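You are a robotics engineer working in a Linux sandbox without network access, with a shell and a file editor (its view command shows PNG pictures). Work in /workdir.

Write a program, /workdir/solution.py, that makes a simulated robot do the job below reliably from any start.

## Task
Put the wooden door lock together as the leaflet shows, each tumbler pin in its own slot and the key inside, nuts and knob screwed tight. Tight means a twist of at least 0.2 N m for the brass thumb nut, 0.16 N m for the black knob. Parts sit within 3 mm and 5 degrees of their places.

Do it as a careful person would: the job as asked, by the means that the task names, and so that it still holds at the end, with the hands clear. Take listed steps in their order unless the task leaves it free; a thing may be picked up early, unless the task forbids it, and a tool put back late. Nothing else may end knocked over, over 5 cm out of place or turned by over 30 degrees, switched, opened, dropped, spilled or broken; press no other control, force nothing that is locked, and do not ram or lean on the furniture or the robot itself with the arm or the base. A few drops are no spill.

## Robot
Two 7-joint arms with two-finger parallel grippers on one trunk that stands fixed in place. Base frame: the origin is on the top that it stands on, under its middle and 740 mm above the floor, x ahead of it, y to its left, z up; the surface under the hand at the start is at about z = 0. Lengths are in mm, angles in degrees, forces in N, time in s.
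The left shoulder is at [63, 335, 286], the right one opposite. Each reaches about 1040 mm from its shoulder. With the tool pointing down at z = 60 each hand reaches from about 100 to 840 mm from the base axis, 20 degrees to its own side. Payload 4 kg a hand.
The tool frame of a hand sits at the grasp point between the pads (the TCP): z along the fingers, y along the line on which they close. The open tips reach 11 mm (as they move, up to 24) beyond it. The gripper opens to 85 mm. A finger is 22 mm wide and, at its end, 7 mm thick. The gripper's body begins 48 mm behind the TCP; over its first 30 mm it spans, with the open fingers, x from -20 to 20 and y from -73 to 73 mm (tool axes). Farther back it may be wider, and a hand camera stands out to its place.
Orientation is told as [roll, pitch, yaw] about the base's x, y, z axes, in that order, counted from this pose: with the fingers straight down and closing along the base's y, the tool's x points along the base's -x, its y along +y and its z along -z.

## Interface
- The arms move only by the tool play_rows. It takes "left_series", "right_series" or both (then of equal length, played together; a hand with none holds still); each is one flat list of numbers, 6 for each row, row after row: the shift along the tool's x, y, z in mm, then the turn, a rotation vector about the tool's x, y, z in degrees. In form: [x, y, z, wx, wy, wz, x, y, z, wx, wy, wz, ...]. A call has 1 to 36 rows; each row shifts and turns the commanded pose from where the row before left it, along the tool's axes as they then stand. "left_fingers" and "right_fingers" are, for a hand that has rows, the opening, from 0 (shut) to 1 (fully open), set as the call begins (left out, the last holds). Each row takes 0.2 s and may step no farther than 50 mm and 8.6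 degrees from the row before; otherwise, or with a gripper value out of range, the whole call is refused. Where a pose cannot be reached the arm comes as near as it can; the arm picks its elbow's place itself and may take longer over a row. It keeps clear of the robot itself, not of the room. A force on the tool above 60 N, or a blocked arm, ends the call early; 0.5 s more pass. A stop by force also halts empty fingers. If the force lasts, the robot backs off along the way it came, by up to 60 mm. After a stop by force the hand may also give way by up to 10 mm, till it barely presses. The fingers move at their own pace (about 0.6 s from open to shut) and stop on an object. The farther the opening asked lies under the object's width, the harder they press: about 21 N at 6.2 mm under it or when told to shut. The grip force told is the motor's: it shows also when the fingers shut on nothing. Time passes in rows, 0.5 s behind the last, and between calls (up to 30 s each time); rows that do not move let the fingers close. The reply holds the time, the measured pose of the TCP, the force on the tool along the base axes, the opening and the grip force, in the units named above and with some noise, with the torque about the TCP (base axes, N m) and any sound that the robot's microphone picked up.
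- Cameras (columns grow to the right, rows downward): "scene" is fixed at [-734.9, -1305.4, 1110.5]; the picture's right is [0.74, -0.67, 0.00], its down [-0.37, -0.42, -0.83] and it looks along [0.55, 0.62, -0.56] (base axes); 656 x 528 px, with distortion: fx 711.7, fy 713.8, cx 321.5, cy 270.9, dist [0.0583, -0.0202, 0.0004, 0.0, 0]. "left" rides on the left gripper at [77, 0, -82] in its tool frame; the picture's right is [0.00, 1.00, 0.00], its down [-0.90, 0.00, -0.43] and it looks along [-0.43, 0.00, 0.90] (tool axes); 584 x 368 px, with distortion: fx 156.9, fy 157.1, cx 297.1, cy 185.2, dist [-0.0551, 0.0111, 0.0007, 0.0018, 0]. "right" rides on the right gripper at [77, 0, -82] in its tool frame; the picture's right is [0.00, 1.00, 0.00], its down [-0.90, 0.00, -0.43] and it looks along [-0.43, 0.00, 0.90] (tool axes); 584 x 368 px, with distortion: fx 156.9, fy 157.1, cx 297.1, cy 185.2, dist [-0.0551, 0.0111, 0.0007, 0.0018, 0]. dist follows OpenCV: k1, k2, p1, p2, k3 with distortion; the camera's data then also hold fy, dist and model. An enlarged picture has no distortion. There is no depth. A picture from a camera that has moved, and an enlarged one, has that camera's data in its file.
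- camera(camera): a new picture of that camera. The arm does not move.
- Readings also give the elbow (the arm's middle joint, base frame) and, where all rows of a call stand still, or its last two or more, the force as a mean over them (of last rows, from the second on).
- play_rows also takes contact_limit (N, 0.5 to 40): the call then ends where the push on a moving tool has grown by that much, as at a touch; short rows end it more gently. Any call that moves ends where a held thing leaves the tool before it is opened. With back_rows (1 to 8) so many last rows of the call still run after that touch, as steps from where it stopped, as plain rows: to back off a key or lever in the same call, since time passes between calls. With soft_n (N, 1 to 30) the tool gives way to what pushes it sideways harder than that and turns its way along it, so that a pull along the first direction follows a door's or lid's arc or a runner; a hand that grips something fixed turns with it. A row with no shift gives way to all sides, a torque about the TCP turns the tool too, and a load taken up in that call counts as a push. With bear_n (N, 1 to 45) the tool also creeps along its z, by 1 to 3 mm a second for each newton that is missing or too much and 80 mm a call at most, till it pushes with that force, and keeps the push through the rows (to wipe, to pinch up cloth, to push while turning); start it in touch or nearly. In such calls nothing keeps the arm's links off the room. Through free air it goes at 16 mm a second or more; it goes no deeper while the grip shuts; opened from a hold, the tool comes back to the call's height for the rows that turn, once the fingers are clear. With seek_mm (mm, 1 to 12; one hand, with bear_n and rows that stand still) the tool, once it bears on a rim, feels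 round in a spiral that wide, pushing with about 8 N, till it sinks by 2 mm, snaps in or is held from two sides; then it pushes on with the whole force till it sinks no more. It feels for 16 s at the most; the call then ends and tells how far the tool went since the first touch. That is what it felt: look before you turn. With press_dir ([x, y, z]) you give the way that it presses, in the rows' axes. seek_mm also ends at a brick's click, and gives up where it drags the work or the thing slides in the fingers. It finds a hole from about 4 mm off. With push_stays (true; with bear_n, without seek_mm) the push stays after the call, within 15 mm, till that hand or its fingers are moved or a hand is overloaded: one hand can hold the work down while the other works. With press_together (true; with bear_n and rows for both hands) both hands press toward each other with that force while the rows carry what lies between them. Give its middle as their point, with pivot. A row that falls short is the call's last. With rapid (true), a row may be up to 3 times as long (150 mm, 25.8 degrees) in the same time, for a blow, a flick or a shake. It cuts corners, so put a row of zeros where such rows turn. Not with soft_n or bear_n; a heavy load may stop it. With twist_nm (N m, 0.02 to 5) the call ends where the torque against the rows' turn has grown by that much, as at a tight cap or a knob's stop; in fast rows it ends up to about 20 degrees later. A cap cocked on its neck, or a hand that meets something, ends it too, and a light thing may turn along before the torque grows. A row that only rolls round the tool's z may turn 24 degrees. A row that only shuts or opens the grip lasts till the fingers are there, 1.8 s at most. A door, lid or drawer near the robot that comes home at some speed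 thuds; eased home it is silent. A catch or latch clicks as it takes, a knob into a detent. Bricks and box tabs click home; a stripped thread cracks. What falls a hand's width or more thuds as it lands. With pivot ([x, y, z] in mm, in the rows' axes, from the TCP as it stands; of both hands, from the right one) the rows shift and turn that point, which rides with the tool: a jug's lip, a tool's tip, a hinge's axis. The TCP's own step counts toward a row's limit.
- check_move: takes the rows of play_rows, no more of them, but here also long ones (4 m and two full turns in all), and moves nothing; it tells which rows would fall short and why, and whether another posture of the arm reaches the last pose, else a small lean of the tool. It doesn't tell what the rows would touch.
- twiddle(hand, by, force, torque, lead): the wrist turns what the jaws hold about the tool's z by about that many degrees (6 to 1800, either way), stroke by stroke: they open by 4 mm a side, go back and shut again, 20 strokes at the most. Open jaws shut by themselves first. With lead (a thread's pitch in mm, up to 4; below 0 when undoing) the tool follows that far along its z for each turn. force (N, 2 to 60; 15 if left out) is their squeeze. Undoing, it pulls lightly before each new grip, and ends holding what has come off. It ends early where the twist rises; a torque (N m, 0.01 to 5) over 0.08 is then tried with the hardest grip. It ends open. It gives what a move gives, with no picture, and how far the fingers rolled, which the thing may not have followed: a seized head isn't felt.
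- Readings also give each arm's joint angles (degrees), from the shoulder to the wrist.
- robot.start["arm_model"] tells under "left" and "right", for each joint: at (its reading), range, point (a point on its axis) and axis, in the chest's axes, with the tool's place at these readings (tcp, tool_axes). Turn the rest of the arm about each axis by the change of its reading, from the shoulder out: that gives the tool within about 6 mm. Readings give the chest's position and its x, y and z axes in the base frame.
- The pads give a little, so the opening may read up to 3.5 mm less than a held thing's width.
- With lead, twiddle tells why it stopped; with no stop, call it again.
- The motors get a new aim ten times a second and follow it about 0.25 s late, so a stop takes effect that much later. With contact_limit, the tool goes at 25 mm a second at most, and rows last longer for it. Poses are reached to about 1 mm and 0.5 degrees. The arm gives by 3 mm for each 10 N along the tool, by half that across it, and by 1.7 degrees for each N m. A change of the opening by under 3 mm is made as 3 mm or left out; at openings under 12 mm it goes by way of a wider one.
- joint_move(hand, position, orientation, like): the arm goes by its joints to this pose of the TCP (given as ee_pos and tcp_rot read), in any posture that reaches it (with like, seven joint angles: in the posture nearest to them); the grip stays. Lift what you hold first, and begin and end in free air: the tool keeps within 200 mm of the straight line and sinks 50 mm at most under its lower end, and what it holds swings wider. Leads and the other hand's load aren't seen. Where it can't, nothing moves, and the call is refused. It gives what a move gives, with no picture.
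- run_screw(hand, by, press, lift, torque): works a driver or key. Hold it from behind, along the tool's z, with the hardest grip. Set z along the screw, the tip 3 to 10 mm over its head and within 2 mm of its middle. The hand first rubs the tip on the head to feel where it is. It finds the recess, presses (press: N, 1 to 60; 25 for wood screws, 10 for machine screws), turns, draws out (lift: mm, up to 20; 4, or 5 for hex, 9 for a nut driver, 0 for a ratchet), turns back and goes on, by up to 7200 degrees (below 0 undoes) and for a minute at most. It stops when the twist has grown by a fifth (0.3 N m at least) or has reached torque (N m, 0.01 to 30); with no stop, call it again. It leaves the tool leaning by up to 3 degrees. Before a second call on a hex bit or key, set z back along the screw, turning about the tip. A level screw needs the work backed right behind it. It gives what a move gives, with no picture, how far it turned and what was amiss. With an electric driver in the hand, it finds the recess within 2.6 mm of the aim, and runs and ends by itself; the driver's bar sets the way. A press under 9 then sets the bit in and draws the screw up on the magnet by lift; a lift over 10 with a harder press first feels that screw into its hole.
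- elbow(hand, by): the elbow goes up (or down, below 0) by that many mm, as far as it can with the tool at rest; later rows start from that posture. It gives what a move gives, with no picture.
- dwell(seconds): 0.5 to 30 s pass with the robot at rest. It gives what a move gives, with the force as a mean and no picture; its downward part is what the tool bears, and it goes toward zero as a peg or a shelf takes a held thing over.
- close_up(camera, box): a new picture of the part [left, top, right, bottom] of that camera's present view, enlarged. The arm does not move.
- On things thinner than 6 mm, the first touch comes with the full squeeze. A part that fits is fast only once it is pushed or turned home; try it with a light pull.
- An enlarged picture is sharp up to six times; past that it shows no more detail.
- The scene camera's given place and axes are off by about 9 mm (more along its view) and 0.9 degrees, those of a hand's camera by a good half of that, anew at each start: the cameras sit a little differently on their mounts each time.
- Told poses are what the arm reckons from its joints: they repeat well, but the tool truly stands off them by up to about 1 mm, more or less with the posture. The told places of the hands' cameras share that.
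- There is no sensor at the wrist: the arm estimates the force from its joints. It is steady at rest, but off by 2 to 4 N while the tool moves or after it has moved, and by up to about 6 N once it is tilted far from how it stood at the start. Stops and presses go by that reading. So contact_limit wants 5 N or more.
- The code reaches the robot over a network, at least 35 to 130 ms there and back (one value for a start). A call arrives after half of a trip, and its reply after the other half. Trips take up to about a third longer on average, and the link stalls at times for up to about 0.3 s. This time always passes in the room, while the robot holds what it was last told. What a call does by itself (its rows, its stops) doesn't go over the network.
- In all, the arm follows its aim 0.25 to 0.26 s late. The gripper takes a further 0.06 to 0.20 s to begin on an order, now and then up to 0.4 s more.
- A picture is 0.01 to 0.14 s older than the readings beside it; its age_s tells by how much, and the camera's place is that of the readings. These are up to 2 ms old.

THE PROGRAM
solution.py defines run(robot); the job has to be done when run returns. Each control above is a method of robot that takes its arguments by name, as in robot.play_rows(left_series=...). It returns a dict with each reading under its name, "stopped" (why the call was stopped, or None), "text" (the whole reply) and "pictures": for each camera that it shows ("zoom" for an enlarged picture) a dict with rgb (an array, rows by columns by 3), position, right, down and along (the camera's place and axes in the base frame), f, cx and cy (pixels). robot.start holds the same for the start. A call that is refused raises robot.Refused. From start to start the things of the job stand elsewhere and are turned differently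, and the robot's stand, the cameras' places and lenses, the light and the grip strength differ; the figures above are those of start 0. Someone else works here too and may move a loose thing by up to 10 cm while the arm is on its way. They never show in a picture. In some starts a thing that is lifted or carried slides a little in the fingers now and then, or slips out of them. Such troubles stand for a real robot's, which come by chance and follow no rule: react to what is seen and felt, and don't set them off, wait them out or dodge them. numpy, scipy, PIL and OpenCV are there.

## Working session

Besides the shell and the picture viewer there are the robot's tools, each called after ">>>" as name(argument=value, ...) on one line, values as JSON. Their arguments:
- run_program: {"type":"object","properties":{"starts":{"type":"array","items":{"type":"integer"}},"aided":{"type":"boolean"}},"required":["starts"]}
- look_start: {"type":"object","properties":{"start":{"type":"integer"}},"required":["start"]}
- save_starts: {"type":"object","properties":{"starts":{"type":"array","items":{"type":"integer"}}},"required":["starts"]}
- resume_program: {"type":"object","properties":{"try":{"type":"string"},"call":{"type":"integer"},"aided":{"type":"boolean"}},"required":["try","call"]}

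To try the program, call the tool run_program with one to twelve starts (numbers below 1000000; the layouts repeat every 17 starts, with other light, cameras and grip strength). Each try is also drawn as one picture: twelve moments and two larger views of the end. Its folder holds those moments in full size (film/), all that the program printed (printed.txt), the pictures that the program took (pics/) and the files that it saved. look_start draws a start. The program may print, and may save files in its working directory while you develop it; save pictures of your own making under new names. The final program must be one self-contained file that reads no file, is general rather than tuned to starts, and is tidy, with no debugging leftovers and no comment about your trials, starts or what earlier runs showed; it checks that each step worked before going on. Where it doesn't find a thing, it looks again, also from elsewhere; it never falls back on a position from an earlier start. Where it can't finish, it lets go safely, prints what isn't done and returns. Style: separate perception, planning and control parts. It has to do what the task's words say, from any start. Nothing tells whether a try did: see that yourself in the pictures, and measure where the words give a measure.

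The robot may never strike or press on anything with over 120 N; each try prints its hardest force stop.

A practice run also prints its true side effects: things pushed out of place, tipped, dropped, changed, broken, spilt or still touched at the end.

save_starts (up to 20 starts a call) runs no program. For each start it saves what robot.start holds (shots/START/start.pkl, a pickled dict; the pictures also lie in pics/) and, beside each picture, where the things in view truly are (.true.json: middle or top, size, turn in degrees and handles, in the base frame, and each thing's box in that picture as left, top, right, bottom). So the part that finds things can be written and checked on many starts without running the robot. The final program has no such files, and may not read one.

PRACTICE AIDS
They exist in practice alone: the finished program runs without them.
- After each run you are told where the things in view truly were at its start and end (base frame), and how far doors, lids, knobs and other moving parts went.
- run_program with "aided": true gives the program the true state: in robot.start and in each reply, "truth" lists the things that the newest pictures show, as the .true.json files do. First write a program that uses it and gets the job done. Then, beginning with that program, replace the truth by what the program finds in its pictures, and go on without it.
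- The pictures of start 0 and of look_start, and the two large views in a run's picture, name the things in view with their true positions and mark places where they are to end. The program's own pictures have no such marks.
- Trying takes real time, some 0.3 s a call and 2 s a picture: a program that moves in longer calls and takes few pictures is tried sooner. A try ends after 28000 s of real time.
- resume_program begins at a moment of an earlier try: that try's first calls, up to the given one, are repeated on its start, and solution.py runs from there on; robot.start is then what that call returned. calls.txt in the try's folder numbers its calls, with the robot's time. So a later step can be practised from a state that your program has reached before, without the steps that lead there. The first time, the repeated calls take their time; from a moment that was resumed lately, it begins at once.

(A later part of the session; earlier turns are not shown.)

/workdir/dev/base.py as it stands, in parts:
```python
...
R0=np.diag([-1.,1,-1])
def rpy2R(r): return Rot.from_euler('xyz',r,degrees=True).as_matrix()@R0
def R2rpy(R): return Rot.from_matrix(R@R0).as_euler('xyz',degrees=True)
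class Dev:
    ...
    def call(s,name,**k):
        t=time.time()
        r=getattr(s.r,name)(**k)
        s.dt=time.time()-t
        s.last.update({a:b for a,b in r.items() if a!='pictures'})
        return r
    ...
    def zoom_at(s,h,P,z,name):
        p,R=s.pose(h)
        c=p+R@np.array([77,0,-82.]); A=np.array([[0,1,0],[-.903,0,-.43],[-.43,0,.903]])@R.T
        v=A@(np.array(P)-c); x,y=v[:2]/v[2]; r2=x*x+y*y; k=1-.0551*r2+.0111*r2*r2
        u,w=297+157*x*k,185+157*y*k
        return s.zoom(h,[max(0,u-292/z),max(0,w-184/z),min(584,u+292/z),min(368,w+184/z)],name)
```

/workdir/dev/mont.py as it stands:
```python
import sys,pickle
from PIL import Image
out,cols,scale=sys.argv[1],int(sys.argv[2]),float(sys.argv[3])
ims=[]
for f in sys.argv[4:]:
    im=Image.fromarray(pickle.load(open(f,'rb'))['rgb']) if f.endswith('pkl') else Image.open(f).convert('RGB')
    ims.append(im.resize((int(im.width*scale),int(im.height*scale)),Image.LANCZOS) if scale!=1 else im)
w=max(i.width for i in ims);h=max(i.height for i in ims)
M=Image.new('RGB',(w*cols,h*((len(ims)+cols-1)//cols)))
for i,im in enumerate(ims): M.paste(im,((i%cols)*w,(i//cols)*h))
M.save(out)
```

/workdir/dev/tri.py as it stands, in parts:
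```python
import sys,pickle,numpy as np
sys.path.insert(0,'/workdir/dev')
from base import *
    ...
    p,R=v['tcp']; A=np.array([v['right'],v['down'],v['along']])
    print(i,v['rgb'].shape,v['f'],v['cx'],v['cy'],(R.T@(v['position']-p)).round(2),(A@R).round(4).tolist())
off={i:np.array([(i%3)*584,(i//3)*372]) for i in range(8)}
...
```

```bash
cd /workdir; cat > dev/meas.py <<'E'
"""Parametric edge fit for measuring the parts (development only)."""
import sys,pickle,numpy as np,cv2
sys.path.insert(0,'/workdir/dev')
from base import *
from scipy.optimize import least_squares
def load(f): return pickle.load(open(f,'rb'))
MA=np.array([[0,1,0],[-.9028,0,-.4301],[-.4301,0,.9028]]); MC=np.array([77,0,-81.5])
class View:
    def __init__(s,d,src='cam'):
        s.d=d; s.img=cv2.GaussianBlur(np.sqrt(d['rgb'].astype(np.float32)+10)*16,(0,0),0.7)
        s.p,s.R=d['tcp']; s.f=d['f']; s.c0=np.array([d['cx'],d['cy']])
        s.A=np.array([d['right'],d['down'],d['along']]); s.c=np.array(d['position'])
        U,_,Vt=np.linalg.svd(s.A); s.A=U@Vt
        if src=='tcp': s.A=MA@s.R.T; s.c=s.p+s.R@MC
        s.e=np.zeros(6)
    def cam(s,m,e=None):
        e=s.e if e is None else e
        return s.c+s.R@m[:3]+e[:3], Rot.from_rotvec(m[3:6]+e[3:],degrees=True).as_matrix()@s.A
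    def proj(s,P,m,e=None):
        c,A=s.cam(m,e); q=(P-c)@A.T
        return s.c0+s.f*q[:,:2]/q[:,2:]
def inside(B,P): return ((P[:,None]>B[None,:,0])&(P[:,None]<B[None,:,1])).all(2).any(1)
def box_samples(B,step):
    out=[]
    for i,b in enumerate(B):
        for a in range(3):
            o=[k for k in range(3) if k!=a]; L=b[1,a]-b[0,a]; n=max(1,int((L-2)/step))
            for s0 in (0,1):
                for s1 in (0,1):
                    w=np.zeros((n,3)); w[:,a]=(1+(np.arange(n)+.5)/n*(L-2))/L; w[:,o[0]]=s0; w[:,o[1]]=s1
                    P=b[0]+w*(b[1]-b[0]); q=[]
                    for d0,d1 in ((1,1),(1,-1),(-1,-1),(-1,1)):
                        d=np.zeros(3); d[o[0]]=.6*d0; d[o[1]]=.6*d1; q.append(inside(B,P+d))
                    k=np.sum(q,0); ok=(k==1)|(k==3)
                    for j in np.where(ok)[0]: out.append((i,a,*w[j]))
    return np.array(out)
def hidden(B,c,P):
    d=P-c; d[np.abs(d)<1e-9]=1e-9
    t0=(B[None,:,0]+.3-c)/d[:,None]; t1=(B[None,:,1]-.3-c)/d[:,None]
    a=np.minimum(t0,t1).max(2); b=np.maximum(t0,t1).min(2)
    return ((a<b)&(a<1)&(b>0)).any(1)
def hand_boxes(w):
    h=w/2
    return np.array([[[-13,h-2,-30],[13,h+12,24 if w<70 else 16]],[[-13,-h-12,-30],[13,-h+2,24 if w<70 else 16]],[[-22,-78,-100],[22,78,-18]]],float)
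def search(img,uv,n,r):
    t=np.stack([-n[:,1],n[:,0]],1); s=np.arange(-r-1,r+1.01,.5)
    pr=0
    for k in (-1.5,0,1.5):
        G=(uv[:,None]+s[None,:,None]*n[:,None]+k*t[:,None]).astype(np.float32)
        pr=pr+cv2.remap(img,G[...,0],G[...,1],cv2.INTER_CUBIC,borderMode=cv2.BORDER_REPLICATE)/3
    g=np.linalg.norm(pr[:,2:]-pr[:,:-2],axis=2); s=s[1:-1]
    pk=(g[:,1:-1]>=g[:,:-2])&(g[:,1:-1]>g[:,2:])
    sc=np.where(pk,np.minimum(g[:,1:-1],30)*np.exp(-.5*(s[1:-1]/(r*.7))**2),0); j=sc.argmax(1)+1; I=np.arange(len(j))
    a,b,c=g[I,j-1],g[I,j],g[I,j+1]
    return s[j]+.5*.5*(a-c)/np.minimum(a-2*b+c,-1e-6),np.where(sc.max(1)>0,b,0)
def T_of(p): return Rot.from_euler('z',p[2],degrees=True).as_matrix(),np.array([p[0],p[1],0])
class Obj:
    def __init__(s,fn,par,pose,views,fixed=(),step=4):
        s.fn=fn; s.par=dict(par); s.pose=np.array(pose,float); s.views=views; s.free=[k for k in par if k not in fixed]; s.step=step
    def geom(s,par):
        class N: pass
        n=N(); n.__dict__.update(par); g=s.fn(n)
        B=np.array([[[b[0],b[2],b[4]],[b[1],b[3],b[5]]] for b in g[0]],float).reshape(-1,2,3)
        return B,np.array(g[1],float).reshape(-1,6)
    def points(s,B,C,S,c):
        P=[];T=[]
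        if len(S):
            i=S[:,0].astype(int); P.append(B[i,0]+S[:,2:]*(B[i,1]-B[i,0])); T.append(np.eye(3)[S[:,1].astype(int)])
        a=np.arange(20)*np.pi/10
        for x,y,r,z0,z1,kind in C:
            P.append(np.stack([x+r*np.cos(a),y+r*np.sin(a),z1+0*a],1)); T.append(np.stack([-np.sin(a),np.cos(a),0*a],1))
            if kind>0:
                P.append(np.stack([x+r*np.cos(a),y+r*np.sin(a),z0+0*a],1)); T.append(np.stack([-np.sin(a),np.cos(a),0*a],1))
                d=c[:2]-[x,y]; b=np.arctan2(d[1],d[0]); h=np.arccos(min(1,r/np.hypot(*d))); z=z0+(z1-z0)*np.linspace(.15,.85,5)
                for sg in (1,-1):
                    P.append(np.stack([x+r*np.cos(b+sg*h)+0*z,y+r*np.sin(b+sg*h)+0*z,z],1)); T.append(np.tile([0,0,1.],(5,1)))
        return np.concatenate(P),np.concatenate(T)
def cyl_hidden(C,c,P):
    h=np.zeros(len(P),bool); d=P-c
    for x,y,r,z0,z1,kind in C:
        if kind<=0: continue
        o=c[:2]-[x,y]; a=(d[:,:2]**2).sum(1)+1e-9; b=d[:,:2]@o; D=b*b-a*(o@o-(r-.25)**2); q=np.sqrt(np.maximum(D,0))
        za,zb=(z0+.1-c[2])/d[:,2],(z1-.1-c[2])/d[:,2]
        t0=np.maximum((-b-q)/a,np.minimum(za,zb)); t1=np.minimum((-b+q)/a,np.maximum(za,zb))
        h|=(D>0)&(t0<t1)&(t0<1)
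    return h
def fit(objs,m,ranges,fit_m=True,verr=(.3,.05),verbose=True,z0=None):
    views=list({id(v):v for o in objs for v in o.views}.values())
    for r in ranges:
        obs=[]
        for o in objs:
            B,C=o.geom(o.par); o.S=box_samples(B,o.step); R,t=T_of(o.pose); o.obs=[]
            for v in o.views:
                c,A=v.cam(m); cl=R.T@(c-t); P,T=o.points(B,C,o.S,cl); W=P@R.T+t
                uv=v.proj(W,m); tt=v.proj(W+.5*T@R.T,m)-uv; L=np.linalg.norm(tt,axis=1); tt/=L[:,None]+1e-9; n=np.stack([tt[:,1],-tt[:,0]],1)
                ok=(uv>5).all(1)&(uv[:,0]<v.img.shape[1]-5)&(uv[:,1]<v.img.shape[0]-5)&(L>.15)&((W-c)@A[2]>10)
                if len(B): ok&=~hidden(B,cl,P)
                ok&=~cyl_hidden(C,cl,P)
                ok&=~hidden(hand_boxes(v.d['width']),v.R.T@(c-v.p),(W-v.p)@v.R)
                if ok.sum()<3: continue
                I=np.where(ok)[0]; d,g=search(v.img,uv[I],n[I],r); k=g>2.5
                o.obs.append((v,I[k],uv[I[k]]+d[k,None]*n[I[k]],n[I[k]],np.sqrt(np.minimum(g[k],15)/15),cl))
        x0=np.concatenate([m]+[v.e for v in views]+[np.r_[o.pose,[o.par[k] for k in o.free]] for o in objs])
        def res(x):
            mm=x[:6]; k=6+6*len(views); E={id(v):x[6+6*i:12+6*i] for i,v in enumerate(views)}; out=[]
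            for o in objs:
                pose=x[k:k+3]; par=dict(o.par); par.update(zip(o.free,x[k+3:k+3+len(o.free)])); k+=3+len(o.free)
                B,C=o.geom(par); R,t=T_of(pose)
                for v,I,q,n,w,cl in o.obs:
                    P,_=o.points(B,C,o.S,cl); out.append(w*((v.proj(P[I]@R.T+t,mm,E[id(v)])-q)*n).sum(1))
            e=np.concatenate(out); sc=max(.4,r/5); res.e=e
            e=np.sign(e)*sc*np.sqrt(np.log1p((e/sc)**2))
            return np.concatenate([e,(mm-m)*(0.01 if fit_m else 1e3)]+[E[id(v)]/np.repeat(verr,3)*2 for v in views]+[(x-x0)*.05])
        s=least_squares(res,x0,max_nfev=6,x_scale='jac'); x=s.x; res(x)
        m=x[:6]; k=6+6*len(views)
        for i,v in enumerate(views): v.e=x[6+6*i:12+6*i]
        for o in objs:
            o.pose=x[k:k+3]; o.par.update(zip(o.free,x[k+3:k+3+len(o.free)])); k+=3+len(o.free)
        if verbose: print('r',r,'n',len(res.e),'med',np.median(np.abs(res.e)).round(3),'m',m.round(2))
    return m
def draw(o,v,m,k=2):
    B,C=o.geom(o.par); S=box_samples(B,2); R,t=T_of(o.pose); c,A=v.cam(m); cl=R.T@(c-t); P,T=o.points(B,C,S,cl)
    ok=~cyl_hidden(C,cl,P)
    if len(B): ok&=~hidden(B,cl,P)
    im=cv2.resize(v.d['rgb'],None,fx=k,fy=k,interpolation=cv2.INTER_CUBIC)
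    for p in v.proj(P[ok]@R.T+t,m): cv2.circle(im,tuple(np.round((p*k+(k-1)/2)*16).astype(int).tolist()),12,(0,255,255),-1,cv2.LINE_AA,4)
    return im
def show(par): print(', '.join(f'{k}={v:.2f}' for k,v in par.items()))
E
cat > dev/m_lock.py <<'E'
from meas import *
def lock(n):
    B=[(-n.pu,n.pu,-n.pv,n.pv,n.zt,n.pz),(-n.bu,n.bu,-n.bv,n.bv,n.pz,n.fz),
       (-n.iu,n.iu,-n.bv,n.c0,n.fz,n.rz),(n.iu,n.bu,-n.bv,n.c0,n.fz,n.top),(-n.bu,-n.iu,-n.bv,n.c0,n.fz,n.top),
       (n.iu2,n.bu,n.c1,n.bv,n.fz,n.top),(-n.iu3,n.iu2,n.wv,n.bv,n.fz,n.top),(-n.bu,-n.iu3,n.k1,n.bv,n.fz,n.top),
       (-n.bu,-n.iu3,n.k0,n.k1,n.fz,n.kz),(-n.bu,-n.iu3,n.c1,n.k0,n.fz,n.top),
       (-n.iu3,n.a0,n.c2,n.wv,n.fz,n.ribz),(n.a1,n.b0,n.c2,n.wv,n.fz,n.ribz),(n.b1,n.e0,n.c2,n.wv,n.fz,n.ribz),(n.e1,n.d0,n.c2,n.wv,n.fz,n.ribz),(n.d1,n.iu2,n.c2,n.wv,n.fz,n.ribz)]
    C=[(a*n.su,b*n.sv,n.sr,n.top,n.sz,1) for a in (1,-1) for b in (1,-1)]+[(a*n.hu,b*n.hv,n.hr,0,n.pz,0) for a in (1,-1) for b in (1,-1)]
    return B,C
par=dict(zt=0,pu=150,pv=95,pz=10,bu=105,bv=75,fz=20,iu=72,iu2=72,iu3=72,c0=-46,rz=26,top=43,c1=-14,c2=-14,wv=63,k1=40,k0=-7,kz=29,ribz=28,a0=-53,a1=-37,b0=-23,b1=-7,e0=7,e1=23,d0=37,d1=53,su=88,sv=59,sr=3,sz=67,hu=136,hv=81,hr=4)
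if __name__=='__main__':
    V=[View(load(f'/workdir/runs/004_start0/v{i}_z.pkl'),sys.argv[1]) for i in range(8)]
    o=Obj(lock,par,[345.5,-239.1,-90],V)
    m=fit([o],np.array([1.15,-3.25,.7,0,0,0]),[8,6,4,3,2,2])
    show(o.par); print(o.pose)
    for v in V: print(v.e.round(2))
    cv2.imwrite('/workdir/pics/m.png',np.vstack([draw(o,V[i],m) for i in (0,5)])[...,::-1])
E
cd dev; time python3 m_lock.py cam;  python3 m_lock.py tcp | tail -11
```

```text
r 8 n 6615 med 0.253 m [ 0.37 -2.77  3.59 -0.16  0.01 -0.03]
r 6 n 6757 med 0.169 m [ 0.16 -2.63  6.33 -0.22  0.03 -0.03]
r 4 n 5853 med 0.154 m [ 0.01 -2.63  9.22 -0.26  0.03 -0.02]
r 3 n 5612 med 0.138 m [-0.1  -2.76 12.05 -0.29 -0.   -0.02]
r 2 n 5785 med 0.129 m [-0.16 -2.82 14.52 -0.3  -0.02 -0.02]
r 2 n 5899 med 0.128 m [-0.13 -2.83 16.66 -0.29 -0.02 -0.02]
zt=3.60, pu=148.82, pv=94.80, pz=1.60, bu=105.00, bv=74.97, fz=1.88, iu=72.21, iu2=72.15, iu3=72.19, c0=-45.68, rz=9.93, top=27.71, c1=-14.32, c2=-14.34, wv=62.72, k1=40.25, k0=-7.24, kz=14.11, ribz=9.91, a0=-52.72, a1=-37.37, b0=-22.74, b1=-7.37, e0=7.31, e1=22.56, d0=37.34, d1=52.59, su=88.14, sv=59.13, sr=2.75, sz=51.17, hu=135.38, hv=80.18, hr=3.90
[ 345.43574626 -238.97271943  -89.94206849]
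[-0.05  0.13  0.01 -0.   -0.   -0.01]
[-0.14 -0.02  0.03  0.01  0.01  0.01]
[-0.03  0.   -0.01 -0.   -0.   -0.  ]
[ 0.    0.03  0.03  0.   -0.    0.01]
[-0.    0.09  0.01  0.01 -0.01  0.01]
[ 0.06 -0.13  0.15  0.03 -0.01 -0.  ]
[ 0.07 -0.1  -0.15 -0.03  0.   -0.01]
[ 0.09  0.   -0.06 -0.01  0.   -0.  ]
r 2 n 4973 med 0.135 m [-3.500e-01 -2.690e+00  1.725e+01 -3.100e-01 -1.000e-02 -8.000e-02]
zt=3.00, pu=148.93, pv=94.79, pz=3.20, bu=104.99, bv=74.99, fz=1.72, iu=72.20, iu2=72.14, iu3=72.18, c0=-45.70, rz=9.23, top=27.08, c1=-14.36, c2=-14.34, wv=62.72, k1=40.21, k0=-7.28, kz=13.56, ribz=9.39, a0=-52.74, a1=-37.35, b0=-22.71, b1=-7.33, e0=7.30, e1=22.61, d0=37.32, d1=52.62, su=87.90, sv=58.85, sr=2.46, sz=50.69, hu=135.65, hv=80.29, hr=3.92
[ 345.47684969 -239.41097758  -90.01358278]
[-0.12  0.09 -0.04 -0.01 -0.   -0.  ]
[-0.09 -0.08 -0.03  0.01  0.01 -0.01]
[-0.14 -0.03  0.2  -0.   -0.01 -0.01]
[0.13 0.05 0.12 0.   0.01 0.01]
[ 0.1  -0.02 -0.16 -0.    0.    0.01]
[ 0.08 -0.01  0.1   0.02 -0.01  0.01]
[-0.02 -0.08 -0.07 -0.02  0.   -0.02]
[ 0.06  0.08 -0.12 -0.    0.    0.  ]
real	0m17.666s
user	0m24.041s
sys	0m0.218s
```

View /workdir/pics/m.png

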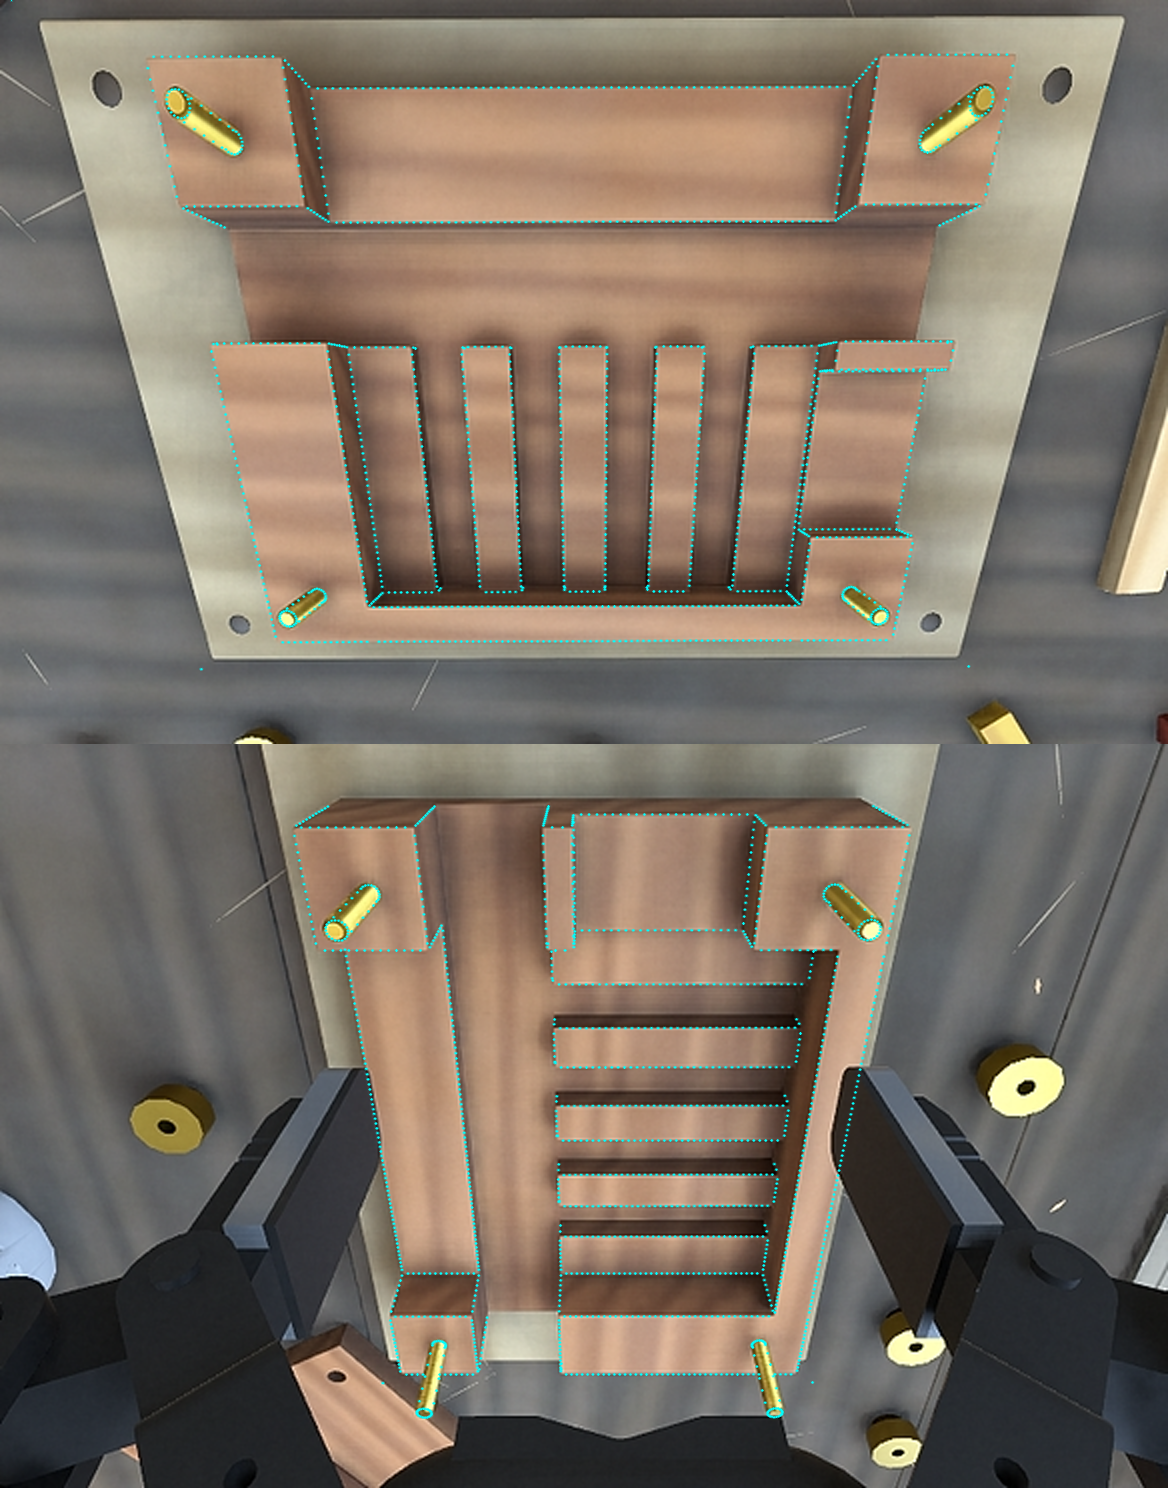

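```bash
cd /workdir/dev; cat > t.py <<'E'
from m_lock import *
V=[View(load(f'/workdir/runs/004_start0/v{i}_z.pkl'),'cam') for i in range(8)]
par.update(top=44,fz=18,rz=26,ribz=26,kz=30,sz=67.5,pz=10,zt=0,pu=150,pv=95,hu=136,hv=81)
o=Obj(lock,par,[345.45,-239,-89.95],V,fixed=['top'])
m=fit([o],np.array([0,-2.75,0,-.25,0,0]),[6,4,3,2,2])
show(o.par); print(o.pose)
cv2.imwrite('/workdir/pics/m.png',np.vstack([draw(o,V[i],m) for i in (4,3)])[...,::-1])
E
python3 t.py
```

```text
r 6 n 6618 med 0.162 m [ 0.07 -2.63  0.36 -0.24  0.03 -0.03]
r 4 n 6576 med 0.132 m [ 0.02 -2.63  0.34 -0.26  0.03 -0.02]
r 3 n 6556 med 0.122 m [-0.02 -2.65  0.36 -0.27  0.03 -0.02]
r 2 n 6551 med 0.117 m [-0.02 -2.66  0.34 -0.27  0.03 -0.02]
r 2 n 6549 med 0.116 m [-0.02 -2.66  0.34 -0.26  0.03 -0.01]
zt=-5.14, pu=149.96, pv=94.87, pz=10.03, bu=105.03, bv=74.99, fz=18.17, iu=72.22, iu2=72.20, iu3=72.15, c0=-45.70, rz=26.22, top=44.00, c1=-14.34, c2=-14.35, wv=62.74, k1=40.27, k0=-7.22, kz=30.41, ribz=26.21, a0=-52.66, a1=-37.33, b0=-22.74, b1=-7.35, e0=7.30, e1=22.57, d0=37.36, d1=52.63, su=88.16, sv=59.15, sr=2.75, sz=67.48, hu=135.64, hv=80.29, hr=3.91
[ 345.43368147 -238.96306072  -89.9440133 ]
```

View /workdir/pics/m.png

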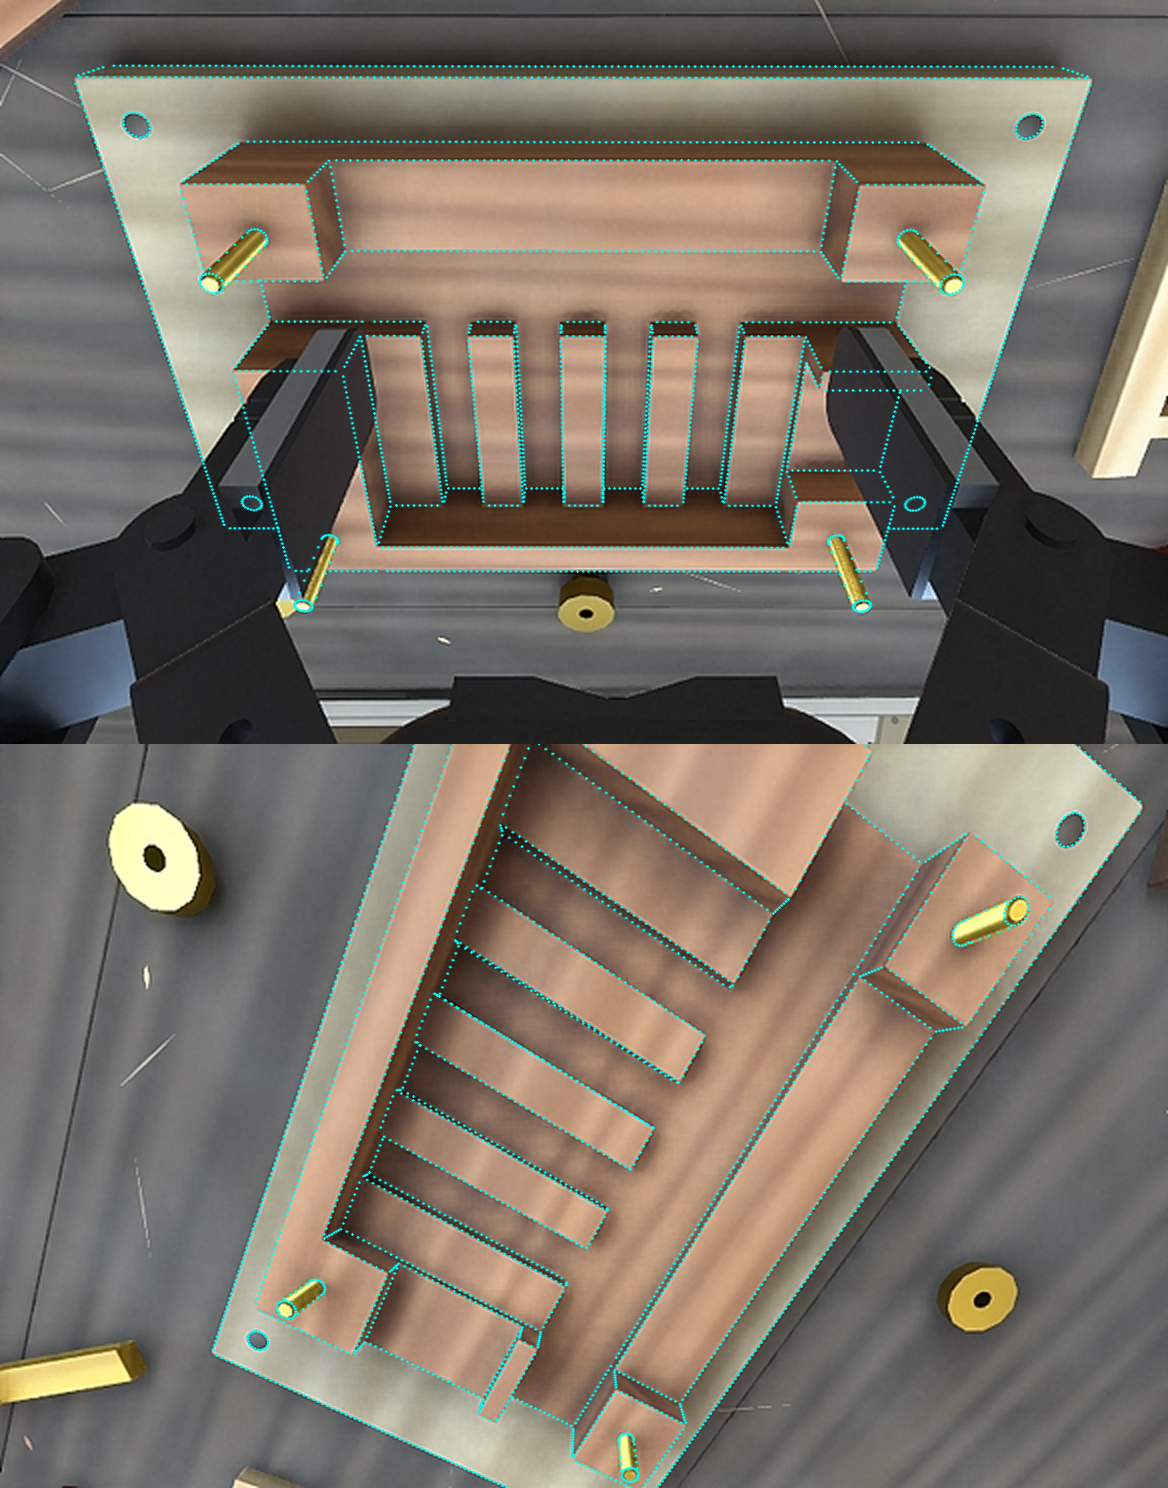

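```bash
cd /workdir; cat > dev/kin.py <<'E'
import numpy as np
from scipy.spatial.transform import Rotation as Rot
class Arm:
    def __init__(s,start,h):
        m=start['arm_model'][h]; C=np.array(start['chest axes']).T; o=np.array(start['chest position'])
        s.at=np.array(m['at']); s.lo,s.hi=np.array(m['range']).T
        s.pt=np.array(m['point'])@C.T+o; s.ax=np.array(m['axis'])@C.T; s.ax/=np.linalg.norm(s.ax,axis=1)[:,None]
        s.tcp=C@np.array(m['tcp'])+o; s.R=C@np.array(m['tool_axes']).T
    def fk(s,q):
        R=np.eye(3);t=np.zeros(3);P=[];A=[]
        for i in range(7):
            P.append(R@s.pt[i]+t);A.append(R@s.ax[i])
            Ri=Rot.from_rotvec(s.ax[i]*(q[i]-s.at[i]),degrees=True).as_matrix()
            t=t+R@(s.pt[i]-Ri@s.pt[i]);R=R@Ri
        return R@s.tcp+t,R@s.R,np.array(P),np.array(A)
if __name__=='__main__':
    import pickle,glob
    from base import *
    np.set_printoptions(suppress=True,precision=2,linewidth=150)
    for st in (0,1):
      d=pickle.load(open(f'/workdir/shots/{st}/start.pkl','rb'))
      for h in ('left','right'):
        a=Arm(d,h); p,R,P,A=a.fk(np.zeros(7)); print(h,p,R.ravel()); print(np.c_[P,A])
    d=pickle.load(open(f'/workdir/shots/0/start.pkl','rb'));a=Arm(d,'right')
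    for i in range(8):
        v=pickle.load(open(f'/workdir/runs/004_start0/v{i}_z.pkl','rb')); p,R,P,A=a.fk(v['joints']); print(p-v['tcp'][0],Rot.from_matrix(R@v['tcp'][1].T).as_rotvec(degrees=True),P[3])
E
cd dev; python3 kin.py
```

```text
left [  59.91  328.65 1330.22] [-1. -0. -0.  0. -1. -0. -0. -0.  1.]
[[  60.    330.    157.3     0.      0.     -1.  ]
 [  59.99  335.39  285.6    -0.      1.      0.  ]
 [  59.99  341.79  496.03   -0.     -0.      1.  ]
 [  59.97  335.39  706.43    0.      1.     -0.  ]
 [  59.99  328.96  914.81   -0.      0.      1.  ]
 [  59.98  328.85 1020.72    0.      1.     -0.  ]
 [  59.9   328.64 1188.22   -0.     -0.      1.  ]]
right [  60.1  -328.57 1330.2 ] [-1.  0.  0. -0. -1.  0.  0.  0.  1.]
[[  60.   -330.    157.3     0.      0.      1.  ]
 [  59.99 -335.41  285.6    -0.      1.      0.  ]
 [  60.   -341.75  495.96   -0.     -0.     -1.  ]
 [  60.03 -335.41  706.36   -0.      1.      0.  ]
 [  60.05 -328.97  914.8    -0.     -0.     -1.  ]
 [  60.12 -328.78 1020.7    -0.      1.      0.  ]
 [  60.11 -328.61 1188.1    -0.     -0.     -1.  ]]
left [  59.67  328.46 1330.36] [-1.  0.  0. -0. -1.  0.  0.  0.  1.]
[[  59.77  329.92  157.4     0.      0.     -1.  ]
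 [  59.78  335.25  285.7    -0.      1.      0.  ]
 [  59.8   341.69  496.1    -0.      0.      1.  ]
 [  59.76  335.3   706.44   -0.      1.     -0.  ]
 [  59.69  328.91  914.88    0.      0.      1.  ]
 [  59.77  328.78 1020.86   -0.      1.     -0.  ]
 [  59.74  328.55 1188.26    0.      0.      1.  ]]
right [  60.02 -328.73 1330.44] [-1.  0.  0. -0. -1.  0.  0.  0.  1.]
[[  60.03 -330.08  157.4     0.      0.      1.  ]
 [  60.06 -335.44  285.7    -0.      1.      0.  ]
 [  59.99 -341.88  496.1     0.      0.     -1.  ]
 [  60.   -335.52  706.54   -0.      1.     -0.  ]
 [  60.04 -329.1   915.01    0.     -0.     -1.  ]
 [  60.03 -328.95 1020.94   -0.      1.     -0.  ]
 [  60.02 -328.76 1188.44   -0.     -0.     -1.  ]]
[-0.17 -0.04 -0.39] [-0.09 -0.01  0.05] [ 297.76 -504.48  586.06]
[ 0.22  0.51 -0.01] [ 0.   -0.08 -0.09] [ 145.42 -440.41  682.82]
[0.07 0.1  0.28] [ 0.03  0.   -0.04] [ 387.14 -469.56  510.77]
[ 0.34 -0.08  0.21] [ 0.06 -0.   -0.04] [ 471.05 -408.71  330.09]
[-0.25 -0.38 -0.4 ] [-0.03  0.    0.02] [ 350.8  -529.93  515.07]
[-0.04  0.56  0.2 ] [ 0.08 -0.03  0.07] [ 322.1  -436.04  597.56]
[-0.06 -0.29 -0.26] [-0.01  0.04 -0.11] [ 374.74 -601.29  352.73]
[-0.15 -0.04 -0.41] [-0.04 -0.    0.03] [ 416.45 -553.7   278.96]
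```

```bash
cd /workdir; cat >> dev/base.py <<'E'
def Rz(a): return Rot.from_euler('z',a,degrees=True).as_matrix()
def Ry(a): return Rot.from_euler('y',a,degrees=True).as_matrix()
def wrap(a): return (np.asarray(a)+180)%360-180
def ik(h,p,R,sw=0.):
    sg=1 if h=='left' else -1
    S=np.array([60,330.*sg,285.7]); W=np.array(p)-309.5*R[:,2]; d=W-S; D=np.linalg.norm(d); a,b=420.8,314.3
    if D>a+b-1 or D<245: return None
    e=d/D; up=np.array([0,0,1.])-e*e[2]; up/=np.linalg.norm(up); side=np.cross(e,up)
    x=(a*a-b*b+D*D)/(2*D); n=np.cos(np.radians(sw))*up+np.sin(np.radians(sw))*side; E=x*e+np.sqrt(a*a-x*x)*n
    u=E/a; f=(d-E)/b
    az=np.degrees(np.arctan2(u[1],u[0])); q2=np.degrees(np.arccos(u[2]))
    if u[:2]@d[:2]<0: az=wrap(az+180); q2=-q2
    M=Rz(az)@Ry(q2); g=M.T@f; q3=np.degrees(np.arctan2(g[1],g[0])); q4=np.degrees(np.arccos(g[2]))
    N=(M@Rz(q3)@Ry(q4)).T@R@np.diag([-1.,-1,1]); q5,q6,q7=Rot.from_matrix(N).as_euler('ZYZ',degrees=True)
    if abs(q5)>120: q5,q6,q7=wrap(q5+180),-q6,wrap(q7+180)
    q=np.array([-sg*az,q2,sg*q3,q4,sg*q5,q6,sg*q7],float)
    return q if (np.abs(q)<[172,124,172,144,172,115,168]).all() else None
def jm(d,h,p,R):
    for sw in (0,15,-15,30,-30,45,-45):
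        q=ik(h,p,R,sw)
        if q is not None: break
    else: print('no ik',p); return None
    t0=d.last['time_s']
    try: r=d.call('joint_move',hand=h,position=[float(v) for v in p],orientation=[float(v) for v in R2rpy(R)],like=[float(v) for v in q])
    except d.r.Refused as e: print('refused',e); return None
    print('jm',np.round(p),'sw',sw,'dq',np.round(np.array(r[h+'_joint angles'])-q,1),'dp',np.round(r[h+'_ee_pos']-np.array(p),1),'t',round(r['time_s']-t0,1),round(d.dt,1),r['stopped'])
    return r
MA=np.array([[0,1,0],[-.9028,0,-.4301],[-.4301,0,.9028]]); MC=np.array([77,0,-81.5])
def view_pose(P,yaw,hc,back,tilt=0):
    R=Rz(yaw)@R0@Ry(tilt); c=np.array([P[0],P[1],hc])+back*(Rz(yaw)@[-1,0,0])
    return c-R@MC,R
E
cat > solution.py <<'E'
import sys,os; sys.path.insert(0,'/workdir/dev')
from base import *
def run(robot):
    d=Dev(robot)
    T={}
    for t in robot.start['truth']: T[t['name']]=t
    jm(d,'right',[330,-420,330],rpy2R([0,0,0]))
    def views(h,name,yaws,hc,z,back=60):
        t=T[name]; P=np.array(t['centre']); 
        for k,y in enumerate(yaws):
            tilt=0; b=back
            if isinstance(y,tuple): y,tilt,b=y
            p,R=view_pose(P,t['yaw']+y,hc,b,tilt)
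            if p[0]>560: continue
            if jm(d,h,p,R) is None: continue
            d.call('dwell',seconds=.5)
            d.zoom_at(h,P,z,f"{name.split()[0]}_{name.split()[-1]}_{h}_{k}")
    views('left','notched sliding bar',[90,-90,30,-150,(90,20,140),(-90,20,140)],200,1.7,30)
    for c in ('red','cream','black','yellow'): views('left',c+' tumbler pin',[0,90,180,-90,45,-135],170,4)
    views('left','toothed wooden key',[90,-90,30,-150,(90,20,120)],190,1.8,30)
    jm(d,'left',[400,420,330],rpy2R([0,0,0]))
    views('right','black knob',[0,90,(0,20,120),(45,20,120)],170,6,70)
    jm(d,'right',[380,-200,200],rpy2R([0,0,0]))
    views('right','lock front board',[90,-90,0,180,(45,20,120)],200,1.8,50)
    T['brass thumb nut']['centre']=[489,-383,7]; T['brass thumb nut']['yaw']=0
    views('right','brass thumb nut',[0,90,-90,(0,20,120)],160,6,60)
    T['lock body']=dict(centre=[345,-239,25],yaw=0)
    views('right','lock body',[(0,25,150),(60,25,170),(-60,25,170),(180,25,150)],170,1.8)
    print(d.call('camera',camera='right')['text'])
E
```

```text
(no output)
```

>>> run_program(starts=[0], aided=true)

```text
start 0: the program ran to its end; ended at 587 s after 160 calls; force stops 1, the hardest at 67 N; side effects: none; picture: runs/005_start0/film.png
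truly, at the start (base frame, mm): notched sliding bar middle [447.0, 275.0, 18.0], turned 3.0 degrees; red tumbler pin middle [469.0, 53.0, 12.0], turned -162.0 degrees; cream tumbler pin middle [180.0, 76.0, 12.0], turned 168.0 degrees; black tumbler pin middle [366.0, 193.0, 12.0], turned 105.0 degrees; yellow tumbler pin middle [500.0, -41.0, 12.0], turned -51.0 degrees; toothed wooden key middle [295.0, -24.0, 6.0], turned 4.0 degrees; lock front board middle [216.0, -513.0, 15.0], turned -59.0 degrees; brass thumb nut middle [489.0, -383.0, 7.0], turned -28.0 degrees; brass thumb nut middle [498.0, -466.0, 7.0], turned -67.0 degrees; brass thumb nut middle [498.0, -239.0, 7.0], turned -20.0 degrees; brass thumb nut middle [185.0, -256.0, 7.0], turned 135.0 degrees; black knob middle [207.0, 239.0, 16.0], turned 56.0 degrees; lock leaflet middle [678.0, -223.0, 133.0], turned -89.0 degrees
truly, at the end (base frame, mm): notched sliding bar middle [447.0, 275.0, 18.0], turned 3.0 degrees; red tumbler pin middle [469.0, 53.0, 12.0], turned -162.0 degrees; cream tumbler pin middle [180.0, 76.0, 12.0], turned 168.0 degrees; black tumbler pin middle [366.0, 193.0, 12.0], turned 105.0 degrees; yellow tumbler pin middle [500.0, -41.0, 12.0], turned -51.0 degrees; toothed wooden key middle [295.0, -24.0, 6.0], turned 4.0 degrees; lock front board middle [216.0, -513.0, 15.0], turned -59.0 degrees; brass thumb nut middle [489.0, -383.0, 7.0], turned -28.0 degrees; brass thumb nut middle [498.0, -466.0, 7.0], turned -67.0 degrees; brass thumb nut middle [498.0, -239.0, 7.0], turned -20.0 degrees; brass thumb nut middle [185.0, -256.0, 7.0], turned 135.0 degrees; black knob middle [207.0, 239.0, 16.0], turned 56.0 degrees; lock leaflet middle [678.0, -223.0, 133.0], turned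 -89.0 degrees
3] dp [-0.8  0.1 -0.1] t 10.4 5.2 None
jm [300. -99.  87.] sw 0 dq [ 0.1 -0.   0.3  0.  -0.2  0.1  0.3] dp [-0.2 -0.2 -0.2] t 8.7 4.0 None
jm [400 420 330] sw 0 dq [ 2.4 -0.1  3.   0.1 -0.3 -0.   0.8] dp [-0.2  0.2  0. ] t 12.2 5.6 None
jm [211. 245.  88.] sw 0 dq [-1.5  0.1 -2.7 -0.1  2.3  0.1 -1.2] dp [-0.1 -0.   0.5] t 16.8 8.3 None
jm [201. 243.  88.] sw 0 dq [ 0.7 -0.2  1.8  0.4 -1.7 -0.4  1.2] dp [ 0.1 -0.2 -0.2] t 14.3 6.9 None
jm [165. 176.  67.] sw 0 dq [-2.   0.1 -3.9 -0.1  3.1 -0.2 -2.3] dp [-0.2 -0.2  0. ] t 14.5 7.1 None
jm [221. 165.  67.] sw 0 dq [ 1.3 -0.   3.  -0.  -2.3 -0.   1.7] dp [-0.1 -0.2 -0.1] t 16.9 8.1 None
jm [ 380 -200  200] sw 0 dq [-1.2 -0.  -1.  -0.   0.   0.   0. ] dp [-0.5  0.   0.3] t 16.7 8.9 None
jm [ 239. -499.  119.] sw 0 dq [ 2.1 -0.2  2.6  0.2 -0.6 -0.3  0.9] dp [-0.1 -0.5 -0.1] t 13.9 7.9 None
jm [ 193. -527.  118.] sw 0 dq [-2.6  0.2 -2.7 -0.3  1.1  0.2 -0.8] dp [ 0.2 -0.1 -0.3] t 10.5 5.2 None
jm [ 230. -536.  118.] sw 15 dq [ 1.6  1.3  2.  -1.1  1.1  0.  -0.2] dp [-0.5  0.  -0.5] t 3.6 1.8 None
jm [ 202. -490.  118.] sw 0 dq [-2.1  0.3 -2.  -0.2  0.5  0.2 -0.4] dp [ 0.5  0.4 -0.3] t 8.5 4.5 None
jm [ 143. -495.   97.] sw 0 dq [ 3.3  0.1  4.5 -0.  -1.8 -0.3  2.8] dp [ 0.1 -0.3 -0.1] t 8.3 4.2 None
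jm [ 506. -383.   78.] sw 15 dq [-1.5  1.2 -1.9 -0.7  1.7  0.3 -1.3] dp [ 0.  -0.2 -0.4] t 17.1 8.6 None
jm [ 489. -366.   78.] sw 0 dq [ 1.3  0.1  2.  -0.1 -1.7  0.2  1.5] dp [-0.1  0.3 -0.6] t 13.3 7.0 None
jm [ 489. -400.   78.] sw 0 dq [-1.5  0.  -2.1  0.1  2.  -0.3 -1.7] dp [ 0.   0.1 -0.4] t 10.0 4.8 None
jm [ 413. -383.   57.] sw -15 dq [ 0.8 -0.7  2.2  0.7 -1.6  0.9  2.8] dp [-1.4  0.3  3.2] t 13.7 7.0 None
jm [ 230. -239.   64.] sw 15 dq [   4.9    5.2   34.8  -18.8   -6.6    2.4 -198.4] dp [ 163.3 -141.8  -25.3] t 7.2 4.3 stopped (right hand): the arm was blocked (hand on something outside); the commanded pose is now the measured one
jm [ 278. -356.   64.] sw 0 dq [ 0.8 -0.1  1.4  0.  -0.8 -0.4  1.1] dp [-0.1 -0.3 -0.1] t 6.5 3.8 None
jm [ 278. -122.   64.] sw 0 dq [  0.2  -1.    2.5   2.2  14.3  -0.7 -52.7] dp [-24.4 -52.3  -7.9] t 12.7 7.2 stopped (right hand): the force on the tool passed its limit at 67 N (the readings are from after the stop); the commanded pose is now the measured one
jm [ 460. -239.   64.] sw 0 dq [-3.2 -1.2 -1.8  3.5 -0.4 28.7 39.8] dp [-170.7   37.9  -21.8] t 3.1 1.7 stopped (right hand): the arm was blocked (hand on something outside); the commanded pose is now the measured one
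taken
```

```bash
cd /workdir/runs/005_start0; ls *.pkl | tr '\n' ' '; python3 ../../dev/mont.py ../../pics/m.png 3 1 notched_bar_left_[014].pkl toothed_key_left_[014].pkl lock_board_right_[04].pkl black_knob_right_2.pkl red_pin_left_1.pkl black_pin_left_1.pkl brass_nut_right_3.pkl
```

```text
black_knob_right_0.pkl black_knob_right_1.pkl black_knob_right_2.pkl black_knob_right_3.pkl black_pin_left_0.pkl black_pin_left_1.pkl black_pin_left_2.pkl black_pin_left_3.pkl black_pin_left_4.pkl black_pin_left_5.pkl brass_nut_right_0.pkl brass_nut_right_1.pkl brass_nut_right_2.pkl brass_nut_right_3.pkl cream_pin_left_0.pkl cream_pin_left_1.pkl cream_pin_left_2.pkl cream_pin_left_3.pkl cream_pin_left_4.pkl cream_pin_left_5.pkl lock_board_right_0.pkl lock_board_right_1.pkl lock_board_right_2.pkl lock_board_right_3.pkl lock_board_right_4.pkl lock_body_right_0.pkl lock_body_right_1.pkl lock_body_right_2.pkl lock_body_right_3.pkl notched_bar_left_0.pkl notched_bar_left_1.pkl notched_bar_left_2.pkl notched_bar_left_3.pkl notched_bar_left_4.pkl notched_bar_left_5.pkl red_pin_left_0.pkl red_pin_left_1.pkl red_pin_left_2.pkl red_pin_left_3.pkl red_pin_left_4.pkl red_pin_left_5.pkl toothed_key_left_0.pkl toothed_key_left_1.pkl toothed_key_left_2.pkl toothed_key_left_3.pkl toothed_key_left_4.pkl yellow_pin_left_0.pkl yellow_pin_left_1.pkl yellow_pin_left_2.pkl yellow_pin_left_3.pkl yellow_pin_left_4.pkl yellow_pin_left_5.pkl 
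```

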